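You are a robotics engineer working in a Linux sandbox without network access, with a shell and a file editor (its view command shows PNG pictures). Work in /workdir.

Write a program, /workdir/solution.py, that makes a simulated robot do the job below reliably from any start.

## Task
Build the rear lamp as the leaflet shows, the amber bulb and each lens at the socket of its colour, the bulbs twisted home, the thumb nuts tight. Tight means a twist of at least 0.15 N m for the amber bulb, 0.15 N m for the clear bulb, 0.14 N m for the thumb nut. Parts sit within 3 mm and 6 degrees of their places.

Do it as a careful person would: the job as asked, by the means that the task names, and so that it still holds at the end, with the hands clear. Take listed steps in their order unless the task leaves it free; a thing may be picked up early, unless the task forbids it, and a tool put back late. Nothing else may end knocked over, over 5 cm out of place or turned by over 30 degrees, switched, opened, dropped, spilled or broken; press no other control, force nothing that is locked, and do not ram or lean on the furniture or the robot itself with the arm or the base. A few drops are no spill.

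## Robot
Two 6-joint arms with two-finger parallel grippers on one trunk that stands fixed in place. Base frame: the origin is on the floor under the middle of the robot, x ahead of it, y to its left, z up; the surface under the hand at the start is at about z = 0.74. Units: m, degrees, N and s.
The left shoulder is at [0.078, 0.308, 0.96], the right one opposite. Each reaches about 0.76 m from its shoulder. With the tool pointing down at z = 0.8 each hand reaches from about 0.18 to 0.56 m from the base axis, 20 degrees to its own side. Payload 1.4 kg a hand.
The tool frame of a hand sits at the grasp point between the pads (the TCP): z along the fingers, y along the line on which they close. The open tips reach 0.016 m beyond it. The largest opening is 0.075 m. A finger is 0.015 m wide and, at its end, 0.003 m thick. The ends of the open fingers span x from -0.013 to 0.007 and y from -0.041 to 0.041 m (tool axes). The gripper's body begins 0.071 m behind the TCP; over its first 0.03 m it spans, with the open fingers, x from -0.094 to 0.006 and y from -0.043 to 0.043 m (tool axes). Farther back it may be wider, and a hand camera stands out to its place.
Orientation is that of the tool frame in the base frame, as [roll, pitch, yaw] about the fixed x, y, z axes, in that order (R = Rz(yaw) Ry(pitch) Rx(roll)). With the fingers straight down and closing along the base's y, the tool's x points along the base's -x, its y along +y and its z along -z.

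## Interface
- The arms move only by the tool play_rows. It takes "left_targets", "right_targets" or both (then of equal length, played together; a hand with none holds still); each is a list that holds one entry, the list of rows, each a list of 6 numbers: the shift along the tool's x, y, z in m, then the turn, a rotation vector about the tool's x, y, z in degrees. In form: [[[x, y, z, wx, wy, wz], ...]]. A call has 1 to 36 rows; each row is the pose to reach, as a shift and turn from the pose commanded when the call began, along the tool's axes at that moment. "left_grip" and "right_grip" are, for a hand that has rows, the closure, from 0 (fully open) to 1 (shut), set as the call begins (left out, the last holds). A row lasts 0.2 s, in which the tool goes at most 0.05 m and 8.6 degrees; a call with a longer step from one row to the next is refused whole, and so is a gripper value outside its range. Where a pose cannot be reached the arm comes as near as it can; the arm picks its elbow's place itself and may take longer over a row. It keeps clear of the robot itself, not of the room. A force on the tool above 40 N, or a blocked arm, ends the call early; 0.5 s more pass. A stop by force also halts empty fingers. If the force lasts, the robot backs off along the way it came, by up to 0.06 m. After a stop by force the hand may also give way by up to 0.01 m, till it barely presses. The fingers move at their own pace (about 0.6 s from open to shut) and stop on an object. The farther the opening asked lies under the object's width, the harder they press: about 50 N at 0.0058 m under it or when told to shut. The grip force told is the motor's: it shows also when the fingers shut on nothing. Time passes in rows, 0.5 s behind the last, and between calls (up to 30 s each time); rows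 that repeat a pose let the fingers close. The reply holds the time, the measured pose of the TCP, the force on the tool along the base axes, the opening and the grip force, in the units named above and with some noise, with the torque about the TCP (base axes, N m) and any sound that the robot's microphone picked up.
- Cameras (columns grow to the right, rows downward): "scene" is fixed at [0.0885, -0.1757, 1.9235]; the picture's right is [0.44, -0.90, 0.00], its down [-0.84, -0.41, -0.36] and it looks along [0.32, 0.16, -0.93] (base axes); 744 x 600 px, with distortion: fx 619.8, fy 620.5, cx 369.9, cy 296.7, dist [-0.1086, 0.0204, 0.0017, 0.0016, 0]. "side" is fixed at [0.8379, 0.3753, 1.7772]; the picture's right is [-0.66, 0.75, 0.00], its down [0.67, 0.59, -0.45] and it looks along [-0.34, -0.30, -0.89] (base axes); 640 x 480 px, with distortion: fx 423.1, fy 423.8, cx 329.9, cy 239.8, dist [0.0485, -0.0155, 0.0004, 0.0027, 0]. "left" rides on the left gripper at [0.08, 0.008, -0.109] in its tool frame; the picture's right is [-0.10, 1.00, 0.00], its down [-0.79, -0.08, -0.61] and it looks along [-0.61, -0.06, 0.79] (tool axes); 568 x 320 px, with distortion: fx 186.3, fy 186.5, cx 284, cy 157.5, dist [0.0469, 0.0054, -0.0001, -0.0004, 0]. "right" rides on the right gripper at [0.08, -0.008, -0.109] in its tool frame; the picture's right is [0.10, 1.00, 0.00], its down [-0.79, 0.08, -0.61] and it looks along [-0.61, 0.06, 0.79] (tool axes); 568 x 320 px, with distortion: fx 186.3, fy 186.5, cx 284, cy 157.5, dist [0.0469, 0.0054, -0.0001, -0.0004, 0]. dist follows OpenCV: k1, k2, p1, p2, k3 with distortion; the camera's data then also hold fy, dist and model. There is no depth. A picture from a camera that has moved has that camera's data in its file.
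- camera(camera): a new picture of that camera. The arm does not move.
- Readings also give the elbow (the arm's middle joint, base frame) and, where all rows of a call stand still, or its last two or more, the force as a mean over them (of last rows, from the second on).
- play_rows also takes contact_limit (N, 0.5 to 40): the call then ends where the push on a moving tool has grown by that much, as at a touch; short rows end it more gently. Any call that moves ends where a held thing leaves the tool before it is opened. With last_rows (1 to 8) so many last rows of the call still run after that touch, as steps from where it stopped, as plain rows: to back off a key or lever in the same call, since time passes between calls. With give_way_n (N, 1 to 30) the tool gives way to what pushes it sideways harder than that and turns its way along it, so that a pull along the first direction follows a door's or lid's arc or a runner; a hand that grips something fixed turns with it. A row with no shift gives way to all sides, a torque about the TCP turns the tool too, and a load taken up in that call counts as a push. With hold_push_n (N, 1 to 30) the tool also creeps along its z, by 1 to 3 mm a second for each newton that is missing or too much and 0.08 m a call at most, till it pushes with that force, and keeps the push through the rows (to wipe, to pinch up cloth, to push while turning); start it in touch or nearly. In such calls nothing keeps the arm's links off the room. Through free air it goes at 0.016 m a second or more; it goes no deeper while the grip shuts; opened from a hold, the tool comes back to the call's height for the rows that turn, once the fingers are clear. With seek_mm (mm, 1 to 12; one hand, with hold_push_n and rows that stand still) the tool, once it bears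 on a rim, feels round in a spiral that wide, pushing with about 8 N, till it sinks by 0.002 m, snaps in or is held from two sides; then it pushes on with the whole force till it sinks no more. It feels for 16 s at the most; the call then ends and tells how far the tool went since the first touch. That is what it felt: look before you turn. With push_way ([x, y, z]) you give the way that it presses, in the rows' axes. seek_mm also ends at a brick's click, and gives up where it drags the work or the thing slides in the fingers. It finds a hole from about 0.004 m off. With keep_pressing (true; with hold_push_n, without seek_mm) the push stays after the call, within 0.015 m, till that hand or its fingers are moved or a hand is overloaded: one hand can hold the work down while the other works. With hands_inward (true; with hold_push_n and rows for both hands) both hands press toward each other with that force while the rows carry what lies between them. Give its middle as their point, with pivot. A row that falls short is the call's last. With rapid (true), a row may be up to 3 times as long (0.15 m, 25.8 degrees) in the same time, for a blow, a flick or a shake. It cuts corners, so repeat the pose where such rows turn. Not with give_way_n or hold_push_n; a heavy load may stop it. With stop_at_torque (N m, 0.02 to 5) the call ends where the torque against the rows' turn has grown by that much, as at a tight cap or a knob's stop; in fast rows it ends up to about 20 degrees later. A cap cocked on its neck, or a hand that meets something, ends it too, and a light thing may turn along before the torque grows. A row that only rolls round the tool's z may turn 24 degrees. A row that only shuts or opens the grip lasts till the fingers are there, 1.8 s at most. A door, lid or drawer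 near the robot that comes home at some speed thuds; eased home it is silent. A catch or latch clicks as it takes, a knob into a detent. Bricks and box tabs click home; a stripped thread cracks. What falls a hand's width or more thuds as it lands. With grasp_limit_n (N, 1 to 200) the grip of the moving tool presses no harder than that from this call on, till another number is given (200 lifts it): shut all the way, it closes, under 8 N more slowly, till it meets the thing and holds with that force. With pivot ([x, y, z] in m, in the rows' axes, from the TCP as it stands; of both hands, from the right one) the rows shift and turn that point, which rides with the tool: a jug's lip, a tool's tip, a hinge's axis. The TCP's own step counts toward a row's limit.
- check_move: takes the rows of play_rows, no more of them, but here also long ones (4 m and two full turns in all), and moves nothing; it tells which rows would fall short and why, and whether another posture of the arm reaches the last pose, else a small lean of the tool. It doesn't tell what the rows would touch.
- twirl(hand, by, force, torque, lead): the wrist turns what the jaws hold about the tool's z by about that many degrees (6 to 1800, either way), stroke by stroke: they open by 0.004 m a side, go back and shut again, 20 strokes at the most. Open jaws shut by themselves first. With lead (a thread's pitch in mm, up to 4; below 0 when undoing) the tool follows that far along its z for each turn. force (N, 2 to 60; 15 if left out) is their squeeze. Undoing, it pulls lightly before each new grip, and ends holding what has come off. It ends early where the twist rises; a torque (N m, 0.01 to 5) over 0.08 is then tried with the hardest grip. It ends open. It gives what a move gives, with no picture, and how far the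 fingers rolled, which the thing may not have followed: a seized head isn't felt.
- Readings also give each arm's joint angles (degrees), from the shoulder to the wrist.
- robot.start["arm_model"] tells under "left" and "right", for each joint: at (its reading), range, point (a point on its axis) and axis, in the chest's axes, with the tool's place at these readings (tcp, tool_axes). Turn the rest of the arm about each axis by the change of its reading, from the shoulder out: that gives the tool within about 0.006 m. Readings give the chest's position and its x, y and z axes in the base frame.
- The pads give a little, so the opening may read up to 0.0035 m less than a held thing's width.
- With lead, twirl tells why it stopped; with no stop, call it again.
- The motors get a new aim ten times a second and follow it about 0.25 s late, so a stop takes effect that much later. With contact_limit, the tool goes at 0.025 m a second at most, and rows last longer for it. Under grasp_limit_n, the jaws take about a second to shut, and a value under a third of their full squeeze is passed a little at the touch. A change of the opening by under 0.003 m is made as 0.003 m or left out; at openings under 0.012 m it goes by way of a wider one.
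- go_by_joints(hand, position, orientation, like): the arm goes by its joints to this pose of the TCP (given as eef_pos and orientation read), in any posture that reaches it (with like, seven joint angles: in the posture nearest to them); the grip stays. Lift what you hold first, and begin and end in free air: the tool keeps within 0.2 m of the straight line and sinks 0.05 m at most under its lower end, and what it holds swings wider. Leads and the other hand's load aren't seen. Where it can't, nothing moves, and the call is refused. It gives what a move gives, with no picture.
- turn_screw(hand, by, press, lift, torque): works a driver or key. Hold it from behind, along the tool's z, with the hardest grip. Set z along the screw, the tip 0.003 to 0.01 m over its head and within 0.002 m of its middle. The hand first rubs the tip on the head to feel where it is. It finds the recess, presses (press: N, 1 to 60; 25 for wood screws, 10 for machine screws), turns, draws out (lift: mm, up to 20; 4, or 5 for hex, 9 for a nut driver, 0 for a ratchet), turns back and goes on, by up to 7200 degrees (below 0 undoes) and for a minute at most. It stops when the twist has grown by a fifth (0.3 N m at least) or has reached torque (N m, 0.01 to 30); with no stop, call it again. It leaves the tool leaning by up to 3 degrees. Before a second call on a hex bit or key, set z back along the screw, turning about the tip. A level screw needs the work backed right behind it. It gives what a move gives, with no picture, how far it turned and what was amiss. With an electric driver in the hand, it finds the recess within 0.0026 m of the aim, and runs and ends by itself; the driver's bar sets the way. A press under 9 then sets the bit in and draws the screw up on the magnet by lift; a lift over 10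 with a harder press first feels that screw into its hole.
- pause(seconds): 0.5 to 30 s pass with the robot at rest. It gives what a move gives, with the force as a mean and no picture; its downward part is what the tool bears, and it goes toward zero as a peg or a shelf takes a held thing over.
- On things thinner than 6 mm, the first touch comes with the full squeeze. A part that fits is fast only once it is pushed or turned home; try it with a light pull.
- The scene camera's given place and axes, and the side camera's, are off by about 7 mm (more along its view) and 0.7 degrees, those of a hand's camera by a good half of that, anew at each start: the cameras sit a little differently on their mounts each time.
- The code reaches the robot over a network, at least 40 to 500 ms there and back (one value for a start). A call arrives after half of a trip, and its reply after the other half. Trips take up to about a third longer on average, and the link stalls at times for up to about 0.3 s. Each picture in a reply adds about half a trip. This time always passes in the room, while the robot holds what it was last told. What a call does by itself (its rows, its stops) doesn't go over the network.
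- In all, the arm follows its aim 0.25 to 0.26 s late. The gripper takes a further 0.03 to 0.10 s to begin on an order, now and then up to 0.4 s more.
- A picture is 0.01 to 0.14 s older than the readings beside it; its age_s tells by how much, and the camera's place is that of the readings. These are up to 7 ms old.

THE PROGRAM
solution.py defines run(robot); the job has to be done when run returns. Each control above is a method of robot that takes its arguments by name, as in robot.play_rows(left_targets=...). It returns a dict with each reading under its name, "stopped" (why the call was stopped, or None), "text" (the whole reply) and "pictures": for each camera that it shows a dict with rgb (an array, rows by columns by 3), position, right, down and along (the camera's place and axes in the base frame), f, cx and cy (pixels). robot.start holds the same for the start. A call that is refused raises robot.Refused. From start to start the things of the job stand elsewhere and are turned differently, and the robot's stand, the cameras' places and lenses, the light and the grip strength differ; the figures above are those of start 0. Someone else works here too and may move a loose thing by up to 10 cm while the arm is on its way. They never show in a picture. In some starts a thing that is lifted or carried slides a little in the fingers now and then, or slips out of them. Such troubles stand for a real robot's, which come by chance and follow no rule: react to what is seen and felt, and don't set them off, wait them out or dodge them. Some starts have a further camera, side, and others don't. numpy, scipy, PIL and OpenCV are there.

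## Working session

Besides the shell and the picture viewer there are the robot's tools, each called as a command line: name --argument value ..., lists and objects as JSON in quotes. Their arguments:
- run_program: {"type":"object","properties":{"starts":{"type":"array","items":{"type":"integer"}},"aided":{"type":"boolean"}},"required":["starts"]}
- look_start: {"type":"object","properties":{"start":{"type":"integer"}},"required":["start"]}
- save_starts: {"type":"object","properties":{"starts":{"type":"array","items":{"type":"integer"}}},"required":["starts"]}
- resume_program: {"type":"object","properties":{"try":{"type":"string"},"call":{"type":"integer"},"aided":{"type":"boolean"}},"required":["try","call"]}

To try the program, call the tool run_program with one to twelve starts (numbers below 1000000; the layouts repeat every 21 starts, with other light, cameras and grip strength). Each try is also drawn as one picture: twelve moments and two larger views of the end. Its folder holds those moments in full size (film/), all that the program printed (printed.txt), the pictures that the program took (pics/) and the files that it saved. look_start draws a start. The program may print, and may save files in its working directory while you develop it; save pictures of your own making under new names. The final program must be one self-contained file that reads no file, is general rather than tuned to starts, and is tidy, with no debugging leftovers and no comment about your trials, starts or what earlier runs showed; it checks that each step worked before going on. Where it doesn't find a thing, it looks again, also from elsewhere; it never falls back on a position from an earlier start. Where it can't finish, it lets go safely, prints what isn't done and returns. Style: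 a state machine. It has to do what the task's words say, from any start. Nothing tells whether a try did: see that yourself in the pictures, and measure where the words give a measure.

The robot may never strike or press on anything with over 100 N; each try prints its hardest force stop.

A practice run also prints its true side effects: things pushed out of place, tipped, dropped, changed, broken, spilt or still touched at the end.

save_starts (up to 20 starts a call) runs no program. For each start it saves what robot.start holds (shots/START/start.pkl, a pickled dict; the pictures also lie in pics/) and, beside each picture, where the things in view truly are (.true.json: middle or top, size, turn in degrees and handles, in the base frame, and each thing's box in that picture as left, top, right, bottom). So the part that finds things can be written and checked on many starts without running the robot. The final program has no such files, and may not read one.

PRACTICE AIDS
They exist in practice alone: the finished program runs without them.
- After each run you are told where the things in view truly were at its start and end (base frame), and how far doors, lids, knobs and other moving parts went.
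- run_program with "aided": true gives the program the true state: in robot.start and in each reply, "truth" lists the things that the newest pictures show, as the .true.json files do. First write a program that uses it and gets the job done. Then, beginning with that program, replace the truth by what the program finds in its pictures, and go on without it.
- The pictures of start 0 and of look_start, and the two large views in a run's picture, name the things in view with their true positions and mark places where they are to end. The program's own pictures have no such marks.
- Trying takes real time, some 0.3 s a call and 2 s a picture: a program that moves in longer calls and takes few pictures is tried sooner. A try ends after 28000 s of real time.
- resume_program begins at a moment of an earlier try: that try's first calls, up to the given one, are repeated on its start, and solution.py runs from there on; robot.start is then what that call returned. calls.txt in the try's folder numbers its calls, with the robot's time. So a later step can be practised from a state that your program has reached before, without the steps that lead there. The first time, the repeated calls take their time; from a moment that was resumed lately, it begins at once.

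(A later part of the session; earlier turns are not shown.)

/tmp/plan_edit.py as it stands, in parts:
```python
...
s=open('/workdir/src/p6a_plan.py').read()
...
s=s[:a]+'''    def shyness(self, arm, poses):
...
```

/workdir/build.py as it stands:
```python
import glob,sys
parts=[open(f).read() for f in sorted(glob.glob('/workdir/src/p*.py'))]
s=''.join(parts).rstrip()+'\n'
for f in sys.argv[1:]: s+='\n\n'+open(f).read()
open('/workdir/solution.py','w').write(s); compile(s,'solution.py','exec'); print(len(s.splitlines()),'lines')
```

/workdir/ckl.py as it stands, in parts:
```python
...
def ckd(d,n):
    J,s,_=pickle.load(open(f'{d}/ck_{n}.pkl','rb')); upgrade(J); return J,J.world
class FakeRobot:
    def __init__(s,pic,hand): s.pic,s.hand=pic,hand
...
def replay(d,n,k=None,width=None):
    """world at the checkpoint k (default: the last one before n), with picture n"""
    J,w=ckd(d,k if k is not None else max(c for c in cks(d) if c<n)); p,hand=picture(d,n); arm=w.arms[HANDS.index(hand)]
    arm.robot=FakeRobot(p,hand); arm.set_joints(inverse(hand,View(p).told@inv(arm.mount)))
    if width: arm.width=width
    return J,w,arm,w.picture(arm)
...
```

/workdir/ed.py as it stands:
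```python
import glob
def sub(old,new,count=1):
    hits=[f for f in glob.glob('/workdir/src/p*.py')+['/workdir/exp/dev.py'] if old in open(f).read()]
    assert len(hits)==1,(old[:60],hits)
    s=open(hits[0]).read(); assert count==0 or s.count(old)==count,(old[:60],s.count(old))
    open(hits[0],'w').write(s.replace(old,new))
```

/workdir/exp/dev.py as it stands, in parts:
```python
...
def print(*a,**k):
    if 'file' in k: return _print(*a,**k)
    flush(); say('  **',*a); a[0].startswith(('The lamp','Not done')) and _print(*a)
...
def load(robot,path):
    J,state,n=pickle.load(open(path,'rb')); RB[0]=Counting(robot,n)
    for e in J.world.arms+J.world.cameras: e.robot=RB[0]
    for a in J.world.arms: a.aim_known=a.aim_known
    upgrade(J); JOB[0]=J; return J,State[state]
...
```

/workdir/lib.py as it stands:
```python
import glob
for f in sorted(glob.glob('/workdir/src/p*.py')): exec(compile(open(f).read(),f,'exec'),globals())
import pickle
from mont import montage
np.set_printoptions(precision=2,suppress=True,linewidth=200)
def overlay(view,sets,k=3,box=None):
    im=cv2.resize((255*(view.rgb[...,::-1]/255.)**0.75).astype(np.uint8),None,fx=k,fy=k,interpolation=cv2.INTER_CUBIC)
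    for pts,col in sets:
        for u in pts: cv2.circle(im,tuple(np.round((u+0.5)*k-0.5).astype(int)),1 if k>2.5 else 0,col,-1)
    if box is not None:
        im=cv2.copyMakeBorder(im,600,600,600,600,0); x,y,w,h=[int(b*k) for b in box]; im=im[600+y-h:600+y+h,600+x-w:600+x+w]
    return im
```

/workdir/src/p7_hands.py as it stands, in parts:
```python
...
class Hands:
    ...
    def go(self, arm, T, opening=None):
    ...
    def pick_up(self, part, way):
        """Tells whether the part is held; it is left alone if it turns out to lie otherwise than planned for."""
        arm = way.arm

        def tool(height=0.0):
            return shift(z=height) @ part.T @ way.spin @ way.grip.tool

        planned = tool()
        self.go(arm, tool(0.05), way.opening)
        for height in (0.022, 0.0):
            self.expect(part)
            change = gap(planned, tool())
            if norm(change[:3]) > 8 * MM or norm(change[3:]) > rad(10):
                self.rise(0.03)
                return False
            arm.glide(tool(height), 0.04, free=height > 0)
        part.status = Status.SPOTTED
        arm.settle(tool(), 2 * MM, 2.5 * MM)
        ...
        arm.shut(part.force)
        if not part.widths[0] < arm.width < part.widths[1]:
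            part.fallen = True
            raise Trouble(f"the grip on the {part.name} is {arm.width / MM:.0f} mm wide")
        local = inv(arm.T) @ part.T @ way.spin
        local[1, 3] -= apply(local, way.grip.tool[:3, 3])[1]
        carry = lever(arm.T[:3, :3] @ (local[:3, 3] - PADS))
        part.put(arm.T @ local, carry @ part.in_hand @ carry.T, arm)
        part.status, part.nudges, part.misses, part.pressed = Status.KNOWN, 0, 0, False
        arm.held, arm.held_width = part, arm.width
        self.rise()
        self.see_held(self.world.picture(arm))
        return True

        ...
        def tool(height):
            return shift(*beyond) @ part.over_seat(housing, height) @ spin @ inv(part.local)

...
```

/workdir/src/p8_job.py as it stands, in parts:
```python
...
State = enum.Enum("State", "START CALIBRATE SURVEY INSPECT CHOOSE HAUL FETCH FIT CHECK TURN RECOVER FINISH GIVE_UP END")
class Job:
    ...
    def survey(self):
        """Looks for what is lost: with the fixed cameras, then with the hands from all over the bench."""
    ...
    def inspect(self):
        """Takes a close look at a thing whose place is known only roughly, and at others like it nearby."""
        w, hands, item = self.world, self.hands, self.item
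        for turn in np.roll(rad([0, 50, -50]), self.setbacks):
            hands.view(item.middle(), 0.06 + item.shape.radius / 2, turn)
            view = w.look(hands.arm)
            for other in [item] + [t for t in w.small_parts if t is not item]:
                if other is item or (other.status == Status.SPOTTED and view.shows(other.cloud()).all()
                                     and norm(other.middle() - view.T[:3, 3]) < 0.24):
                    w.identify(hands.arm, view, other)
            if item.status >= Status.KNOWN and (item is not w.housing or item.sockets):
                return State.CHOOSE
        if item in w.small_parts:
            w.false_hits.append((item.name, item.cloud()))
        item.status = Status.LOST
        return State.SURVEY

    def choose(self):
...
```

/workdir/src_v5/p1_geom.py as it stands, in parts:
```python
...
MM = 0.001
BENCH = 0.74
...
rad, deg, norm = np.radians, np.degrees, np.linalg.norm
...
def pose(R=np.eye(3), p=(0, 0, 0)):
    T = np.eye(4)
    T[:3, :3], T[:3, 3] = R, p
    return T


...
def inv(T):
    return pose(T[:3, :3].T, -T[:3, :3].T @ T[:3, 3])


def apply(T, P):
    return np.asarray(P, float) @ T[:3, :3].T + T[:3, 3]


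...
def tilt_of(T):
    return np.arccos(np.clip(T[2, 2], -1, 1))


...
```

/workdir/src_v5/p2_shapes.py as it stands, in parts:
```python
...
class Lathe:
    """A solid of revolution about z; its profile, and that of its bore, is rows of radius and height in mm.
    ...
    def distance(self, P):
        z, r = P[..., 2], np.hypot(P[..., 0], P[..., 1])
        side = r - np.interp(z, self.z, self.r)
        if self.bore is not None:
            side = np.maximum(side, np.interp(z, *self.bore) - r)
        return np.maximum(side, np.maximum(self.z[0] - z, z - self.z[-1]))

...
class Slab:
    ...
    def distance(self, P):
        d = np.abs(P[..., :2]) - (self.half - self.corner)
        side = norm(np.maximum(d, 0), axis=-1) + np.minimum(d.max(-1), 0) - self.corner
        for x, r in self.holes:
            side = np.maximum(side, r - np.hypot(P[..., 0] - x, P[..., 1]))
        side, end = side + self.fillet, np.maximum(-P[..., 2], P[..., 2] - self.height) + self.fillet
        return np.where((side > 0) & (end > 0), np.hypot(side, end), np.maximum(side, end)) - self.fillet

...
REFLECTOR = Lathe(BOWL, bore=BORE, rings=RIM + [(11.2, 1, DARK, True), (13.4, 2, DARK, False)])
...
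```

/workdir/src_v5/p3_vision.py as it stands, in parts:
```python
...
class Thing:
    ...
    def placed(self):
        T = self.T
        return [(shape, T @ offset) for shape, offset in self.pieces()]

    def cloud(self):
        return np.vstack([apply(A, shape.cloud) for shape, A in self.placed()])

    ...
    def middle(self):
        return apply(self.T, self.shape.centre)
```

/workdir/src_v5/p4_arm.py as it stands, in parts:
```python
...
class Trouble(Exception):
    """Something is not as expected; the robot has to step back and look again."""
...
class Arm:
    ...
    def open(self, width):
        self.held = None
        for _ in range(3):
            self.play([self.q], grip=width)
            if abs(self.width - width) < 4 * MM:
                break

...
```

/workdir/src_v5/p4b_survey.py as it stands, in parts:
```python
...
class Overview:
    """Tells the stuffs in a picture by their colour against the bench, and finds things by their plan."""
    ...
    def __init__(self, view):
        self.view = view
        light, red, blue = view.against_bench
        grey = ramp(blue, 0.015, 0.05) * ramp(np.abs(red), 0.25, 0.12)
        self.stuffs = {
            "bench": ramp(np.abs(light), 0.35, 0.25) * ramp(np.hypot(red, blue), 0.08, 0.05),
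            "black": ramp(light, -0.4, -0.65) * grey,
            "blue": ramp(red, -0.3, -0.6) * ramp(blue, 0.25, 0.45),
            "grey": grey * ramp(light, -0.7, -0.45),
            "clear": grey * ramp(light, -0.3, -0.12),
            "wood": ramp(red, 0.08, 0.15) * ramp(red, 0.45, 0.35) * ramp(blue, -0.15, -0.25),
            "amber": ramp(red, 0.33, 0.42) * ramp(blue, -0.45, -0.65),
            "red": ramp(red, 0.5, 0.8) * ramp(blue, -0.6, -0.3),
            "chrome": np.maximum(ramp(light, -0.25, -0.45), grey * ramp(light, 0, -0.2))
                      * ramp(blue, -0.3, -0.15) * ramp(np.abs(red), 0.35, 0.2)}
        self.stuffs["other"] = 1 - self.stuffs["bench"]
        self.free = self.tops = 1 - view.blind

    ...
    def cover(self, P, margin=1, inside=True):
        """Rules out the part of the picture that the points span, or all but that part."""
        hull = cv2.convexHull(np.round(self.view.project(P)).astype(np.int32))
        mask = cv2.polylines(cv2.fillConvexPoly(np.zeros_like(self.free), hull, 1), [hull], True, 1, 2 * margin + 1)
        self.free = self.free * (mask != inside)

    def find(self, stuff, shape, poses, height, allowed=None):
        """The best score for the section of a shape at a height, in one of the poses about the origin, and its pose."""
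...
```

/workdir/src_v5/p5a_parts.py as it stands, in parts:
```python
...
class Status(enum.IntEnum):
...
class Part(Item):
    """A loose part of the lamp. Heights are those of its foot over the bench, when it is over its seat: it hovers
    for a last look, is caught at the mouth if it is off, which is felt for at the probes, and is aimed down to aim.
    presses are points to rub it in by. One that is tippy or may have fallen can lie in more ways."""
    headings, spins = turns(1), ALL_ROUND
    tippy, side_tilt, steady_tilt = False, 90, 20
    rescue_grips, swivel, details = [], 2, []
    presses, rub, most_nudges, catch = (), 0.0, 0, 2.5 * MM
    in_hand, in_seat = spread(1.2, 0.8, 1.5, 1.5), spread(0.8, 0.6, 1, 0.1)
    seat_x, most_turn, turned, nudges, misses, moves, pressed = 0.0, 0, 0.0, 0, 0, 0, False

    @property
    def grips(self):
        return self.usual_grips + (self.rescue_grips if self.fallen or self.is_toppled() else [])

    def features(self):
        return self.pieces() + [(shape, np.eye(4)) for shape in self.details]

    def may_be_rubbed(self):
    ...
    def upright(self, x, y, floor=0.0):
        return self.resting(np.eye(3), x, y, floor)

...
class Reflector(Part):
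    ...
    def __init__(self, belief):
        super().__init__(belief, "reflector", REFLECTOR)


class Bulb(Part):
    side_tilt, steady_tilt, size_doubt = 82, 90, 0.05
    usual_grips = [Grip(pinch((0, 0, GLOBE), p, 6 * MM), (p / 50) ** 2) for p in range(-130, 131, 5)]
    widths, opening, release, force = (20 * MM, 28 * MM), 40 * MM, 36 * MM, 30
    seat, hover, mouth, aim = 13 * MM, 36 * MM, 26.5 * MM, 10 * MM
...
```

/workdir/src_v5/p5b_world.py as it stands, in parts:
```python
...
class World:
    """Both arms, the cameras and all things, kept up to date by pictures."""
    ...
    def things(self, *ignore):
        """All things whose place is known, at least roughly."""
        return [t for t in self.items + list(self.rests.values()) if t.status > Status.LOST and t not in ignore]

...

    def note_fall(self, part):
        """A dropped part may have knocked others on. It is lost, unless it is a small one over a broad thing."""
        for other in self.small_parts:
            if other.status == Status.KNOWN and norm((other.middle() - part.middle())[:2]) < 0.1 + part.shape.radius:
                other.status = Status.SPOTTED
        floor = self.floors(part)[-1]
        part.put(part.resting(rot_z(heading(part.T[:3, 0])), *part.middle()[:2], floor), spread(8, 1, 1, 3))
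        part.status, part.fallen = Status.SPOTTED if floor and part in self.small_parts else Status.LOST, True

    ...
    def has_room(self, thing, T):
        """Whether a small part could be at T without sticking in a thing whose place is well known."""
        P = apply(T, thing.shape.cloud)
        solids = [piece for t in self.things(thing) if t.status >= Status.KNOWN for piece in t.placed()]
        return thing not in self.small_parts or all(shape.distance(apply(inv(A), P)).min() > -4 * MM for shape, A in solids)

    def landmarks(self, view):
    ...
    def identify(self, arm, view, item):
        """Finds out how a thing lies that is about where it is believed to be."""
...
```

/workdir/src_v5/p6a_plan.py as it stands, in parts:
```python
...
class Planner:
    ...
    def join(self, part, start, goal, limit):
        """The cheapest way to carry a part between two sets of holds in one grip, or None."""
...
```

View /workdir/v/m.jpg

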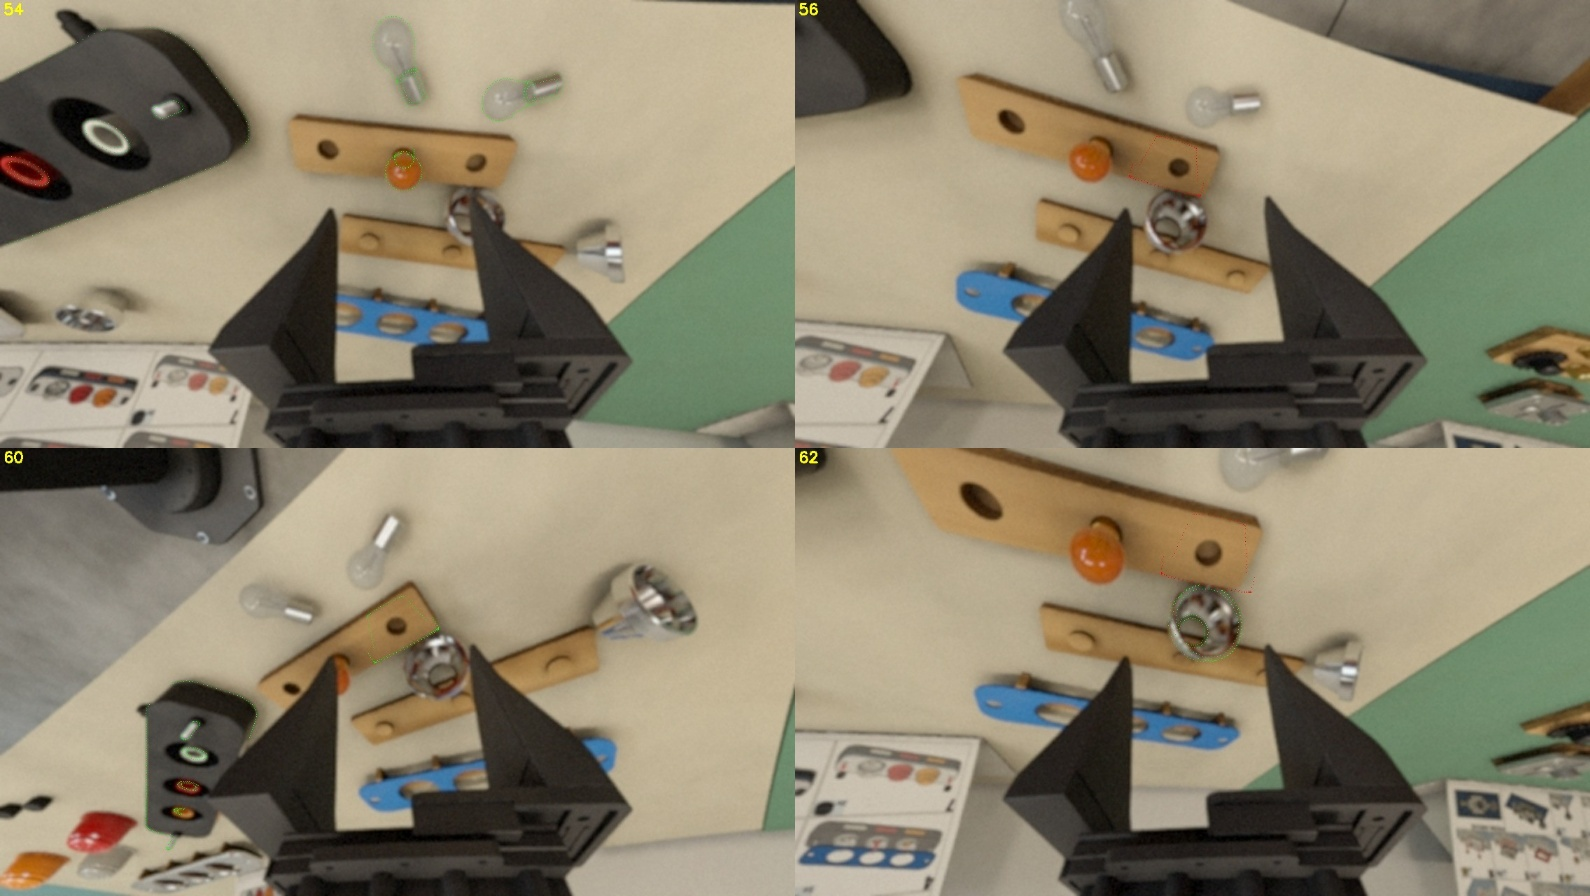

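View /workdir/v/s.jpg

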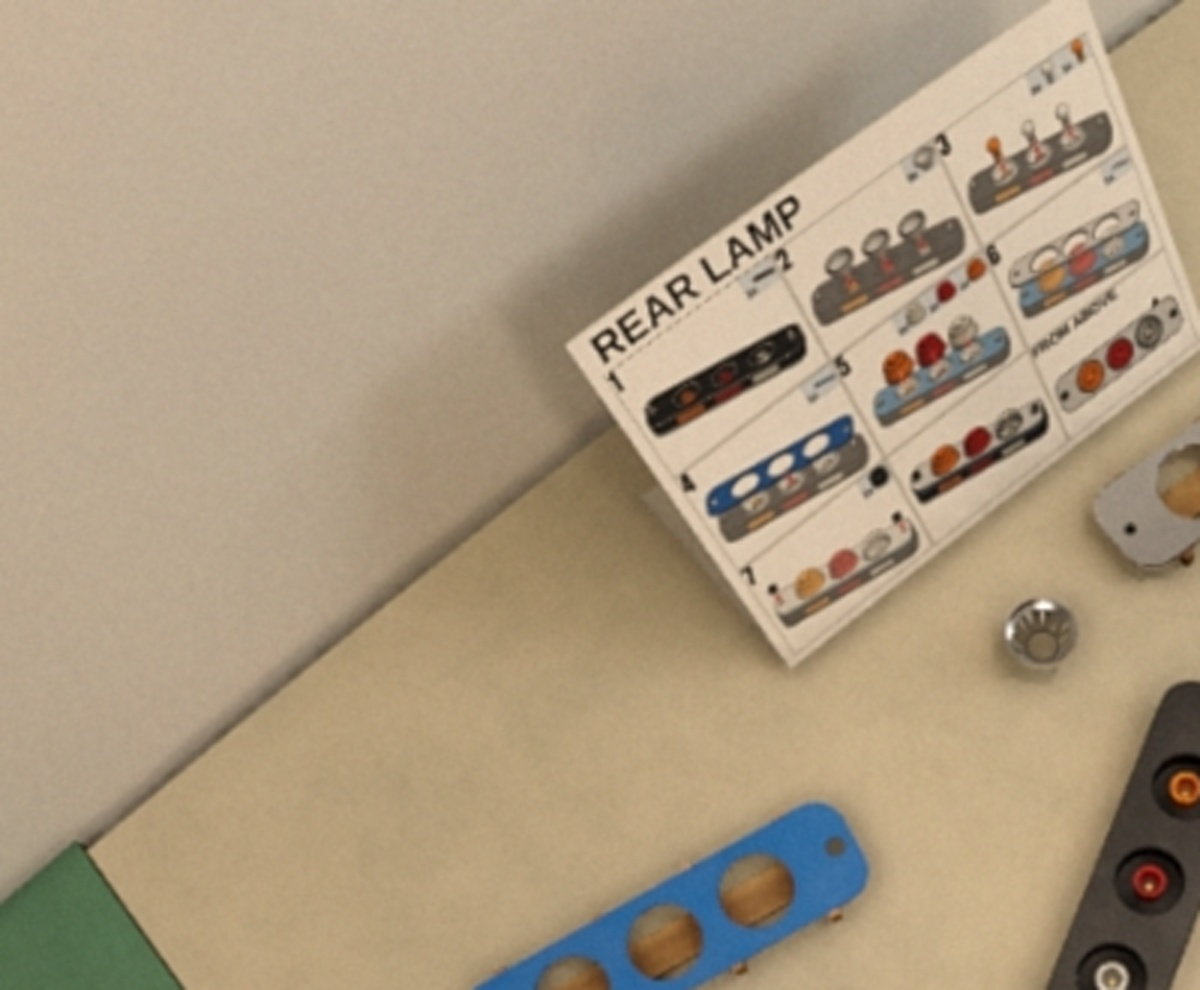

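```bash
cd /workdir && grep "survey" runs/069_start15/log.txt | cut -c1-20,190-700 | head; python3 - <<'E'
import cv2,numpy as np,glob
fs=sorted(glob.glob('/workdir/runs/069_start15/pics/*'))[:100]
a=cv2.imread('/workdir/runs/069_start15/pics/037_scene.png'); 
f=[x for x in glob.glob('/workdir/runs/069_start15/pics/0[34]*.png')]; print(sorted(f))
b=cv2.imread(sorted(x for x in f if 'side' in x)[0]); b=cv2.resize(b,(800,600))
cv2.imwrite('/workdir/v/s.jpg',np.hstack([a,b]))
E
```

```text
  survey scene [ 346ar lens e[14,-21,0] | reflector e[15,-14,0] | reflector e[4,-16,-4]t62/0 | reflector LOST | thumb nut e[14,-16,0] | thumb nut e[16,-15,0] | amber bulb e[9,-14,0] | clear bulb e[9,-17,0]t82/82 | clear bulb e[9,-15,0]t82/82
  survey scene [ 336[2,-7,0] | reflector e[4,-2,0] | reflector e[-4,-3,-4]t62/0 | reflector LOST | thumb nut e[3,-2,0] | thumb nut e[6,-1,0] | amber bulb e[1,-1,0] | clear bulb e[1,-4,0]t82/82 | clear bulb e[1,-2,0]t82/82
  survey scene [ 336[2,-7,0] | reflector e[4,-2,0] | reflector e[-4,-3,-4]t62/0 | reflector LOST | thumb nut e[3,-2,0] | thumb nut e[6,-1,0] | amber bulb e[1,-1,0] | clear bulb e[1,-4,0]t82/82 | clear bulb e[1,-2,0]t82/82
  survey side [ 336.2,-7,0] | reflector e[4,-2,0] | reflector e[-4,-3,-4]t62/0 | reflector LOST | thumb nut e[3,-2,0] | thumb nut e[6,-1,0] | amber bulb e[1,-1,0] | clear bulb e[1,-4,0]t82/82 | clear bulb e[1,-2,0]t82/82
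  survey left [ 336.0] | clear lens e[2,-7,0] | reflector e[4,-2,0] | reflector e[-4,-3,-4]t62/0 | reflector e[-58,2,-4]t62/0 | thumb nut e[3,-2,0] | thumb nut e[6,-1,0] | amber bulb e[1,-1,0] | clear bulb e[1,-4,0]t82/82 | clear bulb e[1,-2,0]t82/82
['/workdir/runs/069_start15/pics/030_right.png', '/workdir/runs/069_start15/pics/033_right.png', '/workdir/runs/069_start15/pics/036_scene.png', '/workdir/runs/069_start15/pics/037_scene.png', '/workdir/runs/069_start15/pics/038_side.png', '/workdir/runs/069_start15/pics/042_left.png', '/workdir/runs/069_start15/pics/043_left.png', '/workdir/runs/069_start15/pics/045_left.png', '/workdir/runs/069_start15/pics/048_left.png']
```

View /workdir/v/s.jpg

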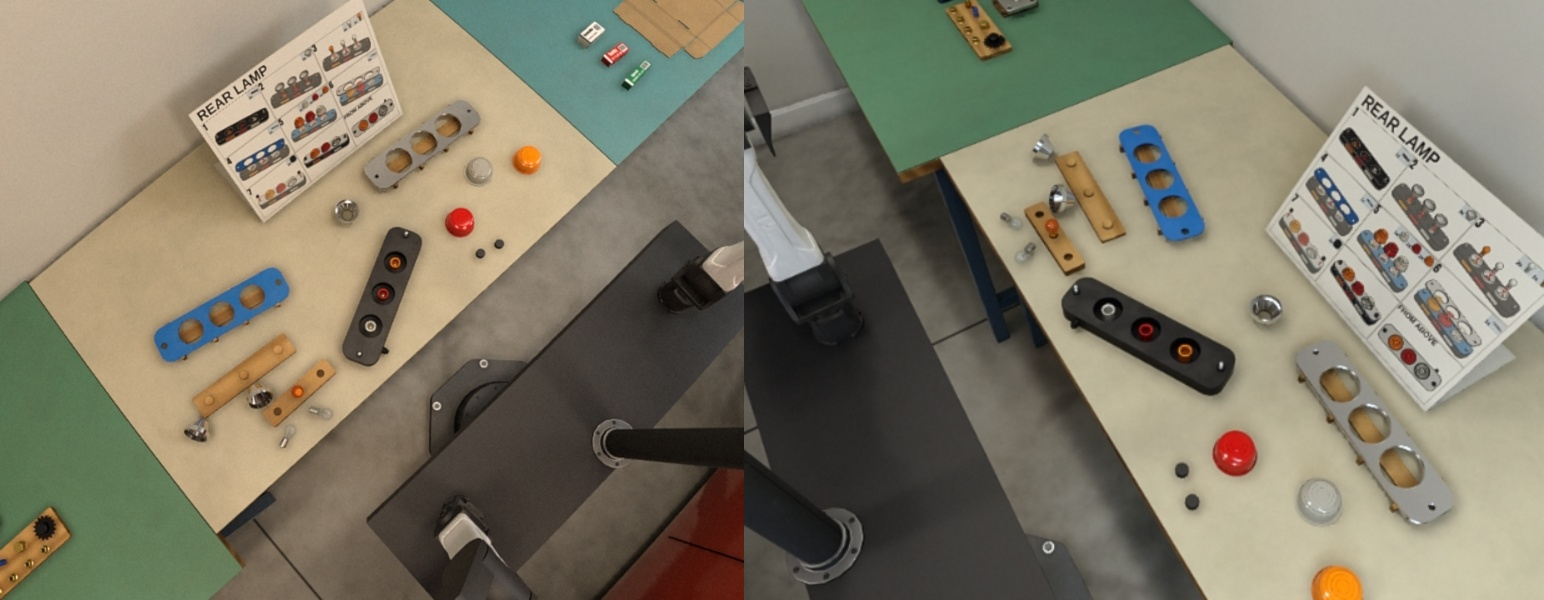

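```bash
cd /workdir && sed -n 1,129p src/p2_shapes.py; grep -l "survey" t*.py s1.py | head; ls shots | wc -l
```

```text
# ---------------------------------------------------------------- shapes

# How the inside of an edge differs from its outside in a picture, and in which of a view's channels that may show.
DARK, BRIGHT, BLUE, WARM, SHINY, ANY, GREY = range(7)
CHANNELS = {DARK: [0], BRIGHT: [1], BLUE: [2], WARM: [3], SHINY: [1, 2], ANY: [4, 5, 6], GREY: [7]}


def edge_set(points, steps, outward, tone):
    """Rows of: point, step along the edge, direction out of the material, tone."""
    return np.c_[points, steps, outward, np.full(len(points), tone)]


def circle(r, z, tone, x=0.0, inward=False):
    n = int(np.clip(2 * np.pi * r / (2 * MM), 16, 64))
    a = np.arange(n) * 2 * np.pi / n
    out = np.c_[np.cos(a), np.sin(a), 0 * a]
    return edge_set(out * r + (x, 0, z), np.cross(UP, out) * 2 * np.pi * r / n, -out if inward else out, tone)


class Lathe:
    """A solid of revolution about z; its profile, and that of its bore, is rows of radius and height in mm.
    Its outline shows from the height seen_from up. A clear one does not hide the other pieces of its thing."""

    def __init__(self, profile, tone=None, rings=(), bore=None, seen_from=0, clear=False):
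        self.r, self.z = np.array(profile, float).T * MM
        self.seen_from, self.clear = seen_from * MM, clear
        self.tone, self.bore = tone, bore and np.array(bore).T[::-1] * MM
        self.rings = [circle(r * MM, z * MM, t, inward=inward) for r, z, t, inward in rings]
        self.centre = np.array([0, 0, (self.z[0] + self.z[-1]) / 2])
        self.radius = np.hypot(self.r.max(), np.ptp(self.z) / 2)
        self.cloud = np.vstack([circle(r, z, 0)[::2, :3] for r, z in zip(self.r, self.z)])

    def distance(self, P):
        z, r = P[..., 2], np.hypot(P[..., 0], P[..., 1])
        side = r - np.interp(z, self.z, self.r)
        if self.bore is not None:
            side = np.maximum(side, np.interp(z, *self.bore) - r)
        return np.maximum(side, np.maximum(self.z[0] - z, z - self.z[-1]))

    def edges(self, eye):
        E = np.vstack(self.rings + (self.silhouette(eye) if self.tone is not None else []) + [np.zeros((0, 10))])
        if self.bore is not None and eye[2] > 0:
            # What lies down in the bore shows only through its mouth.
            top, mouth = self.bore[:, -1]
            depth = top - E[:, 2:3]
            through = E[:, :2] + (eye[:2] - E[:, :2]) * depth / np.maximum(eye[2] - E[:, 2:3], MM)
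            E = E[(depth[:, 0] < 2 * MM) | (norm(through, axis=1) < mouth)]
        return E[E[:, 2] >= self.seen_from]

    def silhouette(self, eye):
        faces = np.vstack([(0, -1), unit(np.c_[np.diff(self.z), -np.diff(self.r)]), (0, 1)])
        found = []
        for i, (r, z) in enumerate(zip(self.r, self.z)):
            below, above = faces[i], faces[i + 1]
            if below[0] * above[1] - below[1] * above[0] > 0:
                E = circle(r, z, self.tone)
                sight = np.c_[E[:, 6:8] @ eye[:2] - r, np.full(len(E), eye[2] - z)]
                mean = unit(below + above)
                E[:, 6:9] = E[:, 6:9] * mean[0] + UP * mean[1]
                found.append(E[(sight @ below) * (sight @ above) < 0])
            if i + 1 < len(self.r) and above[0] > 0.05:
                c = (r - above[1] * (eye[2] - z) / above[0]) / (norm(eye[:2]) + 1e-9)
                for a in heading(eye) + np.arccos(c) * np.array([1, -1]) if abs(c) < 1 else ():
                    out = np.array([np.cos(a), np.sin(a), 0])
                    span = out * (self.r[i + 1] - r) + UP * (self.z[i + 1] - z)
                    n = int(np.ceil(norm(span) / (2 * MM)))
                    points = out * r + UP * z + np.outer((np.arange(n) + 0.5) / n, span)
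                    normal = out * above[0] + UP * above[1]
                    found.append(edge_set(points, np.tile(span / n, (n, 1)), np.tile(normal, (n, 1)), self.tone))
        return found


class Slab:
    """A plate with round corners and round holes along its length (mm). Its outline is seen at its
    top edge, unless it is covered, or where the wall faces the eye at its foot; a mirroring wall shows only the
    height seen_at."""

    def __init__(self, length, width, corner, height, tone=None, holes=(), fillet=0, seen_at=None, covered=False):
        self.half, self.covered = np.array([length, width]) / 2 * MM, covered
        self.corner, self.height, self.fillet, self.clear = corner * MM, height * MM, fillet * MM, False
        self.levels = (0, self.height) if seen_at is None else (seen_at * MM, seen_at * MM)
        self.holes = [(x * MM, r * MM) for x, r, _ in holes]
        self.centre = np.array([0, 0, self.height / 2])
        self.radius = norm(np.r_[self.half, self.height / 2])
        rim = self.outline(0 if tone is None else tone)
        self.cloud = np.vstack([rim[::3, :3], rim[::3, :3] + UP * self.height])
        self.rim = np.vstack([rim[:0 if tone is None else None]]
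                             + [circle(r * MM, 0, t, x * MM, True) for x, r, t in holes if t is not None])

    def outline(self, tone):
        arc = circle(self.corner, 0, tone)
        arc = arc[np.abs(arc[:, 6:8]).min(1) > 0.01]
        arc[:, :2] += np.sign(arc[:, 6:8]) * (self.half - self.corner)
        found = [arc]
        for axis, sign in itertools.product((0, 1), (1, -1)):
            span = 2 * (self.half[axis] - self.corner)
            n = int(np.ceil(span / (4 * MM)))
            along, out = np.eye(3)[axis], sign * np.eye(3)[1 - axis]
            points = np.outer((np.arange(n) + 0.5) / n - 0.5, along * span) + out * self.half[1 - axis]
            found.append(edge_set(points, np.tile(along * span / n, (n, 1)), np.tile(out, (n, 1)), tone))
        return np.vstack(found)

    def distance(self, P):
        d = np.abs(P[..., :2]) - (self.half - self.corner)
        side = norm(np.maximum(d, 0), axis=-1) + np.minimum(d.max(-1), 0) - self.corner
        for x, r in self.holes:
            side = np.maximum(side, r - np.hypot(P[..., 0] - x, P[..., 1]))
        side, end = side + self.fillet, np.maximum(-P[..., 2], P[..., 2] - self.height) + self.fillet
        return np.where((side > 0) & (end > 0), np.hypot(side, end), np.maximum(side, end)) - self.fillet

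    def edges(self, eye):
        E = self.rim.copy()
        out, up = unit(np.c_[((eye - E[:, :3]) * E[:, 6:9]).sum(1), np.full(len(E), eye[2])]).T
        E[:, 2] = np.where(out > 0, *self.levels) + self.fillet * (np.sign(out) - out)
        E[:, :3] += E[:, 6:9] * self.fillet * (up - 1)[:, None]
        return E[out > 0.15] if self.covered else E


PITCH, STUD_X = 74, 138
SOCKETS, STUDS = np.array([-PITCH, 0, PITCH]) * MM, np.array([-STUD_X, STUD_X]) * MM
GLOBE = 37 * MM


def openings(r, tone, stud_r=None, stud_tone=None):
    return ([(x, r, tone) for x in (-PITCH, 0, PITCH)]
            + [(x, stud_r, stud_tone) for x in (-STUD_X, STUD_X) if stud_r])


def lens_shape(tone):
s1.py
40
```

```bash
cd /workdir && cat s1.py | head -50; cat tab.py | head -30
```

```text
exec(open('lib.py').read())
import tab,sys,time
res=collections.defaultdict(list)
NAME={'housing':'lamp housing','seal':'blue seal','bezel':'chrome bezel','reflector':'reflector bowl'}
for s in map(int,sys.argv[1:]) if sys.argv[1:] else range(40):
    d=pickle.load(open(f'shots/{s}/start.pkl','rb')); T=tab.truth(s); t0=time.time()
    class R:
        start=d
        def camera(camera): return d
    W=World(R); keep={}
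    f=Overview.find
    def find(self,*a,**k): keep['O']=self; keep.setdefault('free',self.free); r=f(self,*a,**k); keep.setdefault('sc',[]).append(r); return r
    Overview.find=find; W.survey(W.cameras[0]); Overview.find=f; O=keep['O']; v=O.view
    out=[(NAME.get(t.name,t.name),min(keep['sc'],key=lambda r:norm(r[1][:3,3]-t.T[:3,3]))[0],t.T,t.middle()) for t in W.things()]
    def err(n,c): return min([np.array(t['centre'])-c for t in T if t['name']==n]or[np.ones(3)],key=lambda e:norm(e))
    off=np.median([err(n,c) for n,_,_,c in out if n!='leaflet'][:9],0)*(1,1,0); txt=[]
    for n,sc,P,c in out:
        e=err(n,c+off); ok=norm(e)<.02 or n=='leaflet'; res[n,ok].append(sc)
        if not ok and 'block' not in n: txt.append(f'FALSE {n} {sc:.2f} {c[:2]}')
    for t in T:
        if any(NAME.get(i.name,i.name)==t['name'] for i in W.items) and not any(n==t['name'] and norm(c+off-t['centre'])<.02 for n,_,_,c in out):
            u=np.round(v.project(np.array(t['centre'])-off)).astype(int)
            keep['free'][min(u[1],599),min(u[0],743)] and txt.append(f"MISS {t['name']} {t['centre'][:2]}")
    txt and print(s,'|'.join(txt[:4]).replace('FALSE','F').replace('MISS','M').replace('reflector','r').replace('thumb ','')[:120],len(txt))
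    im=np.ascontiguousarray(v.rgb[...,::-1]*(.6+.4*O.free[...,None])).astype(np.uint8)
    for n,sc,P,c in out: u=v.project(c).astype(int); cv2.putText(im,f'{n[0]}{n.split()[-1][0]}{sc:.1f}',(u[0]+5,u[1]),0,.4,(0,0,255),1); cv2.circle(im,tuple(u),2,(0,255,0),-1)
    cv2.imwrite(f'v/s{s}.png',im)

print(time.time()-t0)
import json,glob,pickle,sys
def truth(s):
    T={}
    for f in sorted(glob.glob(f'shots/{s}/pics/*.true.json')):
        for t in json.load(open(f))['things']:
            T[(t['name'],tuple(t['centre']))]=t
    return sorted(T.values(),key=lambda t:t['name'])
if __name__=='__main__':
  for s in range(21):
    d=pickle.load(open(f'shots/{s}/start.pkl','rb'))
    print('START',s,list(d['pictures']), d['pictures']['scene']['position'], round(d['pictures']['scene']['f']), d['pictures']['scene']['rgb'].shape, 'L',d['left_eef_pos'],'R',d['right_eef_pos'], d['chest position'])
    print('  ',' | '.join(f"{t['name'].replace('reflector','refl').replace('thumb ','').replace('lamp ','')} {t['centre'][0]:.2f},{t['centre'][1]:.2f},{t['centre'][2]:.3f} {t['yaw']:.0f}"+(f" t{t['tilt']}" if t['tilt'] else '') for t in truth(s)))
```

```bash
cd /workdir && cat > t35.py <<'E'
from ckl import *
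import tab
def show(O,tag):
    out=[]
    for name,st in (('chrome',O.stuffs['chrome']),('c|g',np.maximum(O.stuffs['chrome'],O.stuffs['grey']))):
        O.stuffs['x']=st; free=O.free
        for k in range(2):
            sc,T=O.find('x',Lathe([(20,0),(20,32)]),[pose(p=(0,0,BENCH))],20*MM); out.append(f"{name} {sc:.2f} {np.round(T[:2,3]*1e3)}")
            O.cover(apply(T,REFLECTOR.cloud),2)
        O.free=free
    print(tag,' | '.join(out))
keep={}
init=Overview.__init__
def ini(s,v): init(s,v); keep['O']=s
Overview.__init__=ini
for s in (15,36,11,32,0,3,5,7,9,20):
    d=pickle.load(open(f'shots/{s}/start.pkl','rb'))
    class R:
        start=d
        def camera(camera): return d
    W=World(R); W.survey(W.cameras[0]); show(keep['O'],f'{s} lost {[t.name for t in W.items if t.status==0]}')
d='runs/069_start15'; J,w=ckd(d,28)
for eye,f in zip(w.cameras,('037_scene','038_side')):
    p=json.load(open(f'{d}/pics/{f}.json')); p['rgb']=cv2.imread(f'{d}/pics/{f}.png')[...,::-1]
    eye.robot=FakeRobot(p,eye.name); w.survey(eye); show(keep['O'],f)
    O=keep['O']; cv2.imwrite(f'v/{eye.name}.png',np.hstack([O.stuffs['chrome']*255,O.stuffs['grey']*255])[:480])
E
python3 t35.py
```

```text
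15 lost ['reflector', 'reflector'] chrome 0.67 [518. 570.] | chrome 0.50 [664.  26.] | c|g 0.77 [518. 570.] | c|g 0.50 [664.  26.]
36 lost ['housing'] chrome 0.53 [466. 446.] | chrome 0.48 [652.  32.] | c|g 0.55 [470. 446.] | c|g 0.50 [652.  32.]
11 lost [] chrome 0.08 [506. 414.] | chrome 0.07 [578. 446.] | c|g 0.13 [572. 446.] | c|g 0.08 [506. 414.]
32 lost [] chrome 0.22 [546. 386.] | chrome 0.19 [598. 266.] | c|g 0.22 [546. 386.] | c|g 0.19 [598. 266.]
0 lost ['red lens', 'clear lens', 'thumb nut', 'thumb nut'] chrome 0.29 [382. 364.] | chrome 0.14 [352. 324.] | c|g 0.29 [382. 364.] | c|g 0.14 [352. 324.]
3 lost ['red lens', 'clear lens', 'reflector'] chrome 0.12 [332. 322.] | chrome 0.07 [400. 364.] | c|g 0.12 [332. 322.] | c|g 0.08 [ 244. -508.]
5 lost [] chrome 0.18 [474. 394.] | chrome 0.10 [546. 372.] | c|g 0.18 [474. 394.] | c|g 0.10 [546. 372.]
7 lost [] chrome 0.34 [ 426. -120.] | chrome 0.28 [558. 572.] | c|g 0.34 [ 426. -120.] | c|g 0.28 [558. 572.]
9 lost [] chrome 0.07 [602. 472.] | chrome 0.07 [496. 192.] | c|g 0.07 [602. 472.] | c|g 0.07 [496. 192.]
20 lost [] chrome 0.16 [590. -92.] | chrome 0.13 [ 496. -292.] | c|g 0.19 [592. -92.] | c|g 0.14 [ 496. -292.]
037_scene chrome 0.67 [512. 584.] | chrome 0.14 [526. 540.] | c|g 0.76 [512. 584.] | c|g 0.14 [526. 540.]
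038_side chrome 0.55 [500. 540.] | chrome 0.28 [482. 396.] | c|g 0.73 [508. 574.] | c|g 0.28 [482. 396.][ WARN:0@35.939] global loadsave.cpp:1063 imwrite_ Unsupported depth image for selected encoder is fallbacked to CV_8U.
```

```bash
cd /workdir && python3 - <<'E'
from ed import sub
sub("""        self.stuffs["other"] = 1 - self.stuffs["bench"]
""","""        self.stuffs.update(other=1 - self.stuffs["bench"], metal=np.maximum(self.stuffs["chrome"], self.stuffs["grey"]))
""")
sub("""        super().__init__(belief, "reflector", REFLECTOR)
""","""        super().__init__(belief, "reflector", REFLECTOR)

    def spot(self, overview, world):
        \"\"\"Upright it shows as a ring, and on its side as a blot.\"\"\"
        score, T = overview.find("metal", Lathe([(20, 0), (20, 32)]), [self.upright(0, 0)], 20 * MM)
        return max(super().spot(overview, world), (0.7 * score, T), key=lambda option: option[0])
""")
sub("""        \"\"\"Whether a small part could be at T without sticking in a thing whose place is well known.\"\"\"
        P = apply(T, thing.shape.cloud)
        solids = [piece for t in self.things(thing) if t.status >= Status.KNOWN for piece in t.placed()]
        return thing not in self.small_parts or all(shape.distance(apply(inv(A), P)).min() > -4 * MM for shape, A in solids)
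""","""        \"\"\"Whether a small part could be at T without sticking in a block, or in a thing whose place is well known.\"\"\"
        P = apply(T, thing.shape.cloud)
        solids = [(shape, A, 5.5 * MM if t in self.blocks else 4 * MM) for t in self.things(thing)
                  if t.status >= Status.KNOWN or t in self.blocks for shape, A in t.placed()]
        return thing not in self.small_parts or all(shape.distance(apply(inv(A), P)).min() > -depth
                                                    for shape, A, depth in solids)
""")
sub("""    def note_fall(self, part):
""","""    def dismiss(self, item):
        \"\"\"A thing is not where it seemed to be; a small one is first looked for elsewhere.\"\"\"
        if item in self.small_parts:
            self.false_hits.append((item.name, item.cloud()))
        item.status, item.fumbles = Status.LOST, 0

    def note_fall(self, part):
""")
sub("""        if item in w.small_parts:
            w.false_hits.append((item.name, item.cloud()))
        item.status = Status.LOST
        return State.SURVEY
""","""        w.dismiss(item)
        return State.SURVEY
""")
sub("""        planned = tool()
        self.go(arm, tool(0.05), way.opening)
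""","""        planned, part.fumbles = tool(), part.fumbles + 1
        if part.fumbles > 4:
            self.world.dismiss(part)
            raise Trouble(f"the {part.name} cannot be gripped where it seems to be")
        self.go(arm, tool(0.05), way.opening)
""")
sub("""        part.status, part.nudges, part.misses, part.pressed = Status.KNOWN, 0, 0, False
""","""        part.status, part.nudges, part.misses, part.fumbles, part.pressed = Status.KNOWN, 0, 0, 0, False
""")
sub("""    seat_x, most_turn, turned, nudges, misses, moves, pressed = 0.0, 0, 0.0, 0, 0, 0, False
""","""    seat_x, most_turn, turned, pressed = 0.0, 0, 0.0, False
    nudges, misses, fumbles, moves = 0, 0, 0, 0
""")
E
cat > t36.py <<'E'
from ckl import *
d='runs/069_start15'
for n in (56,58,60,62):
    J,w,arm,view=replay(d,n)
    it=J.item; print(n,it.middle()*1e3,w.identify(arm,view,it),it.middle()*1e3,deg(tilt_of(it.T)),[round(min(sh.distance(apply(inv(A),it.cloud())).min() for sh,A in b.placed())*1e3,1) for b in w.blocks])
E
python3 t36.py; python3 build.py >/dev/null; cat lib.py | head; python3 s1.py
```

```text
56 [426.  444.8 756. ] False [426.  444.8 756. ] 0.0 [np.float64(60.3), np.float64(0.0)]
58 [426.  444.8 756. ] False [426.  444.8 756. ] 0.0 [np.float64(60.3), np.float64(0.0)]
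60 [426.  444.8 756. ] False [426.  444.8 756. ] 0.0 [np.float64(60.3), np.float64(0.0)]
62 [480.  442.6 756. ] True [487.9 445.4 759.2] 60.50502673192832 [np.float64(8.2), np.float64(11.5)]
import glob
for f in sorted(glob.glob('/workdir/src/p*.py')): exec(compile(open(f).read(),f,'exec'),globals())
import pickle
from mont import montage
np.set_printoptions(precision=2,suppress=True,linewidth=200)
def overlay(view,sets,k=3,box=None):
    im=cv2.resize((255*(view.rgb[...,::-1]/255.)**0.75).astype(np.uint8),None,fx=k,fy=k,interpolation=cv2.INTER_CUBIC)
    for pts,col in sets:
        for u in pts: cv2.circle(im,tuple(np.round((u+0.5)*k-0.5).astype(int)),1 if k>2.5 else 0,col,-1)
    if box is not None:
1 F clear bulb 0.59 [0.7  0.54] 1
6 F nut 0.61 [0.47 0.48]|M nut [0.4, -0.268] 2
7 F nut 0.63 [0.56 0.63]|M nut [0.44, -0.129] 2
8 F clear bulb 0.76 [0.71 0.29] 1
12 F nut 0.78 [ 0.58 -0.43]|F nut 0.80 [ 0.58 -0.41] 2
13 F r bowl 0.53 [0.59 0.16]|F nut 0.70 [0.58 0.08]|F nut 0.69 [0.58 0.21]|M nut [0.365, -0.116] 5
14 F clear bulb 0.75 [ 0.71 -0.02]|M bulb block [0.433, 0.276] 2
15 F nut 0.50 [0.53 0.18]|F clear bulb 0.70 [0.7  0.02]|M nut [0.396, -0.113] 3
17 F clear lens 0.45 [ 0.62 -0.23]|F r bowl 0.50 [ 0.63 -0.29]|F nut 0.35 [ 0.62 -0.34] 3
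18 F clear bulb 0.57 [0.56 0.64]|M clear bulb [0.379, 0.521] 2
20 F nut 0.44 [ 0.59 -0.12] 1
21 F r bowl 0.70 [0.3 0.3]|F clear bulb 0.32 [0.57 0.12]|M clear bulb [0.314, 0.299]|M r bowl [0.584, 0.096] 4
23 F clear bulb 0.62 [0.73 0.1 ] 1
24 F clear lens 0.61 [ 0.56 -0.48]|F r bowl 0.47 [ 0.25 -0.61]|M r block [0.444, 0.3] 3
25 M amber bulb [0.424, 0.104] 1
26 F clear bulb 0.48 [0.45 0.32]|M clear bulb [0.456, 0.273]|M r block [0.566, 0.273] 3
27 F r bowl 0.43 [0.43 0.44]|F clear bulb 0.53 [0.46 0.47]|M clear bulb [0.433, 0.334]|M r bowl [0.452, 0.473] 4
30 F clear bulb 0.63 [0.74 0.11] 1
31 F r bowl 0.45 [ 0.51 -0.09]|F nut 0.81 [0.55 0.23] 2
33 F nut 0.79 [ 0.5  -0.47]|F nut 0.73 [ 0.5  -0.43]|M nut [0.561, -0.312] 3
34 F r bowl 0.67 [0.2  0.66]|F r bowl 0.50 [ 0.26 -0.39]|F nut 0.66 [0.69 0.38]|F nut 0.64 [0.27 0.66] 8
35 F amber lens 0.71 [ 0.5  -0.47]|M amber lens [0.513, -0.51] 2
36 F r bowl 0.52 [0.54 0.02]|F nut 0.70 [0.47 0.03]|F clear bulb 0.72 [0.68 0.03]|M clear bulb [0.373, 0.369] 6
38 F r bowl 0.72 [ 0.55 -0.47]|F clear bulb 0.68 [ 0.59 -0.47]|M bulb block [0.383, 0.276]|M clear bulb [0.538, 0.09] 5
39 F clear bulb 0.59 [0.6  0.32] 1
3.126742124557495
```

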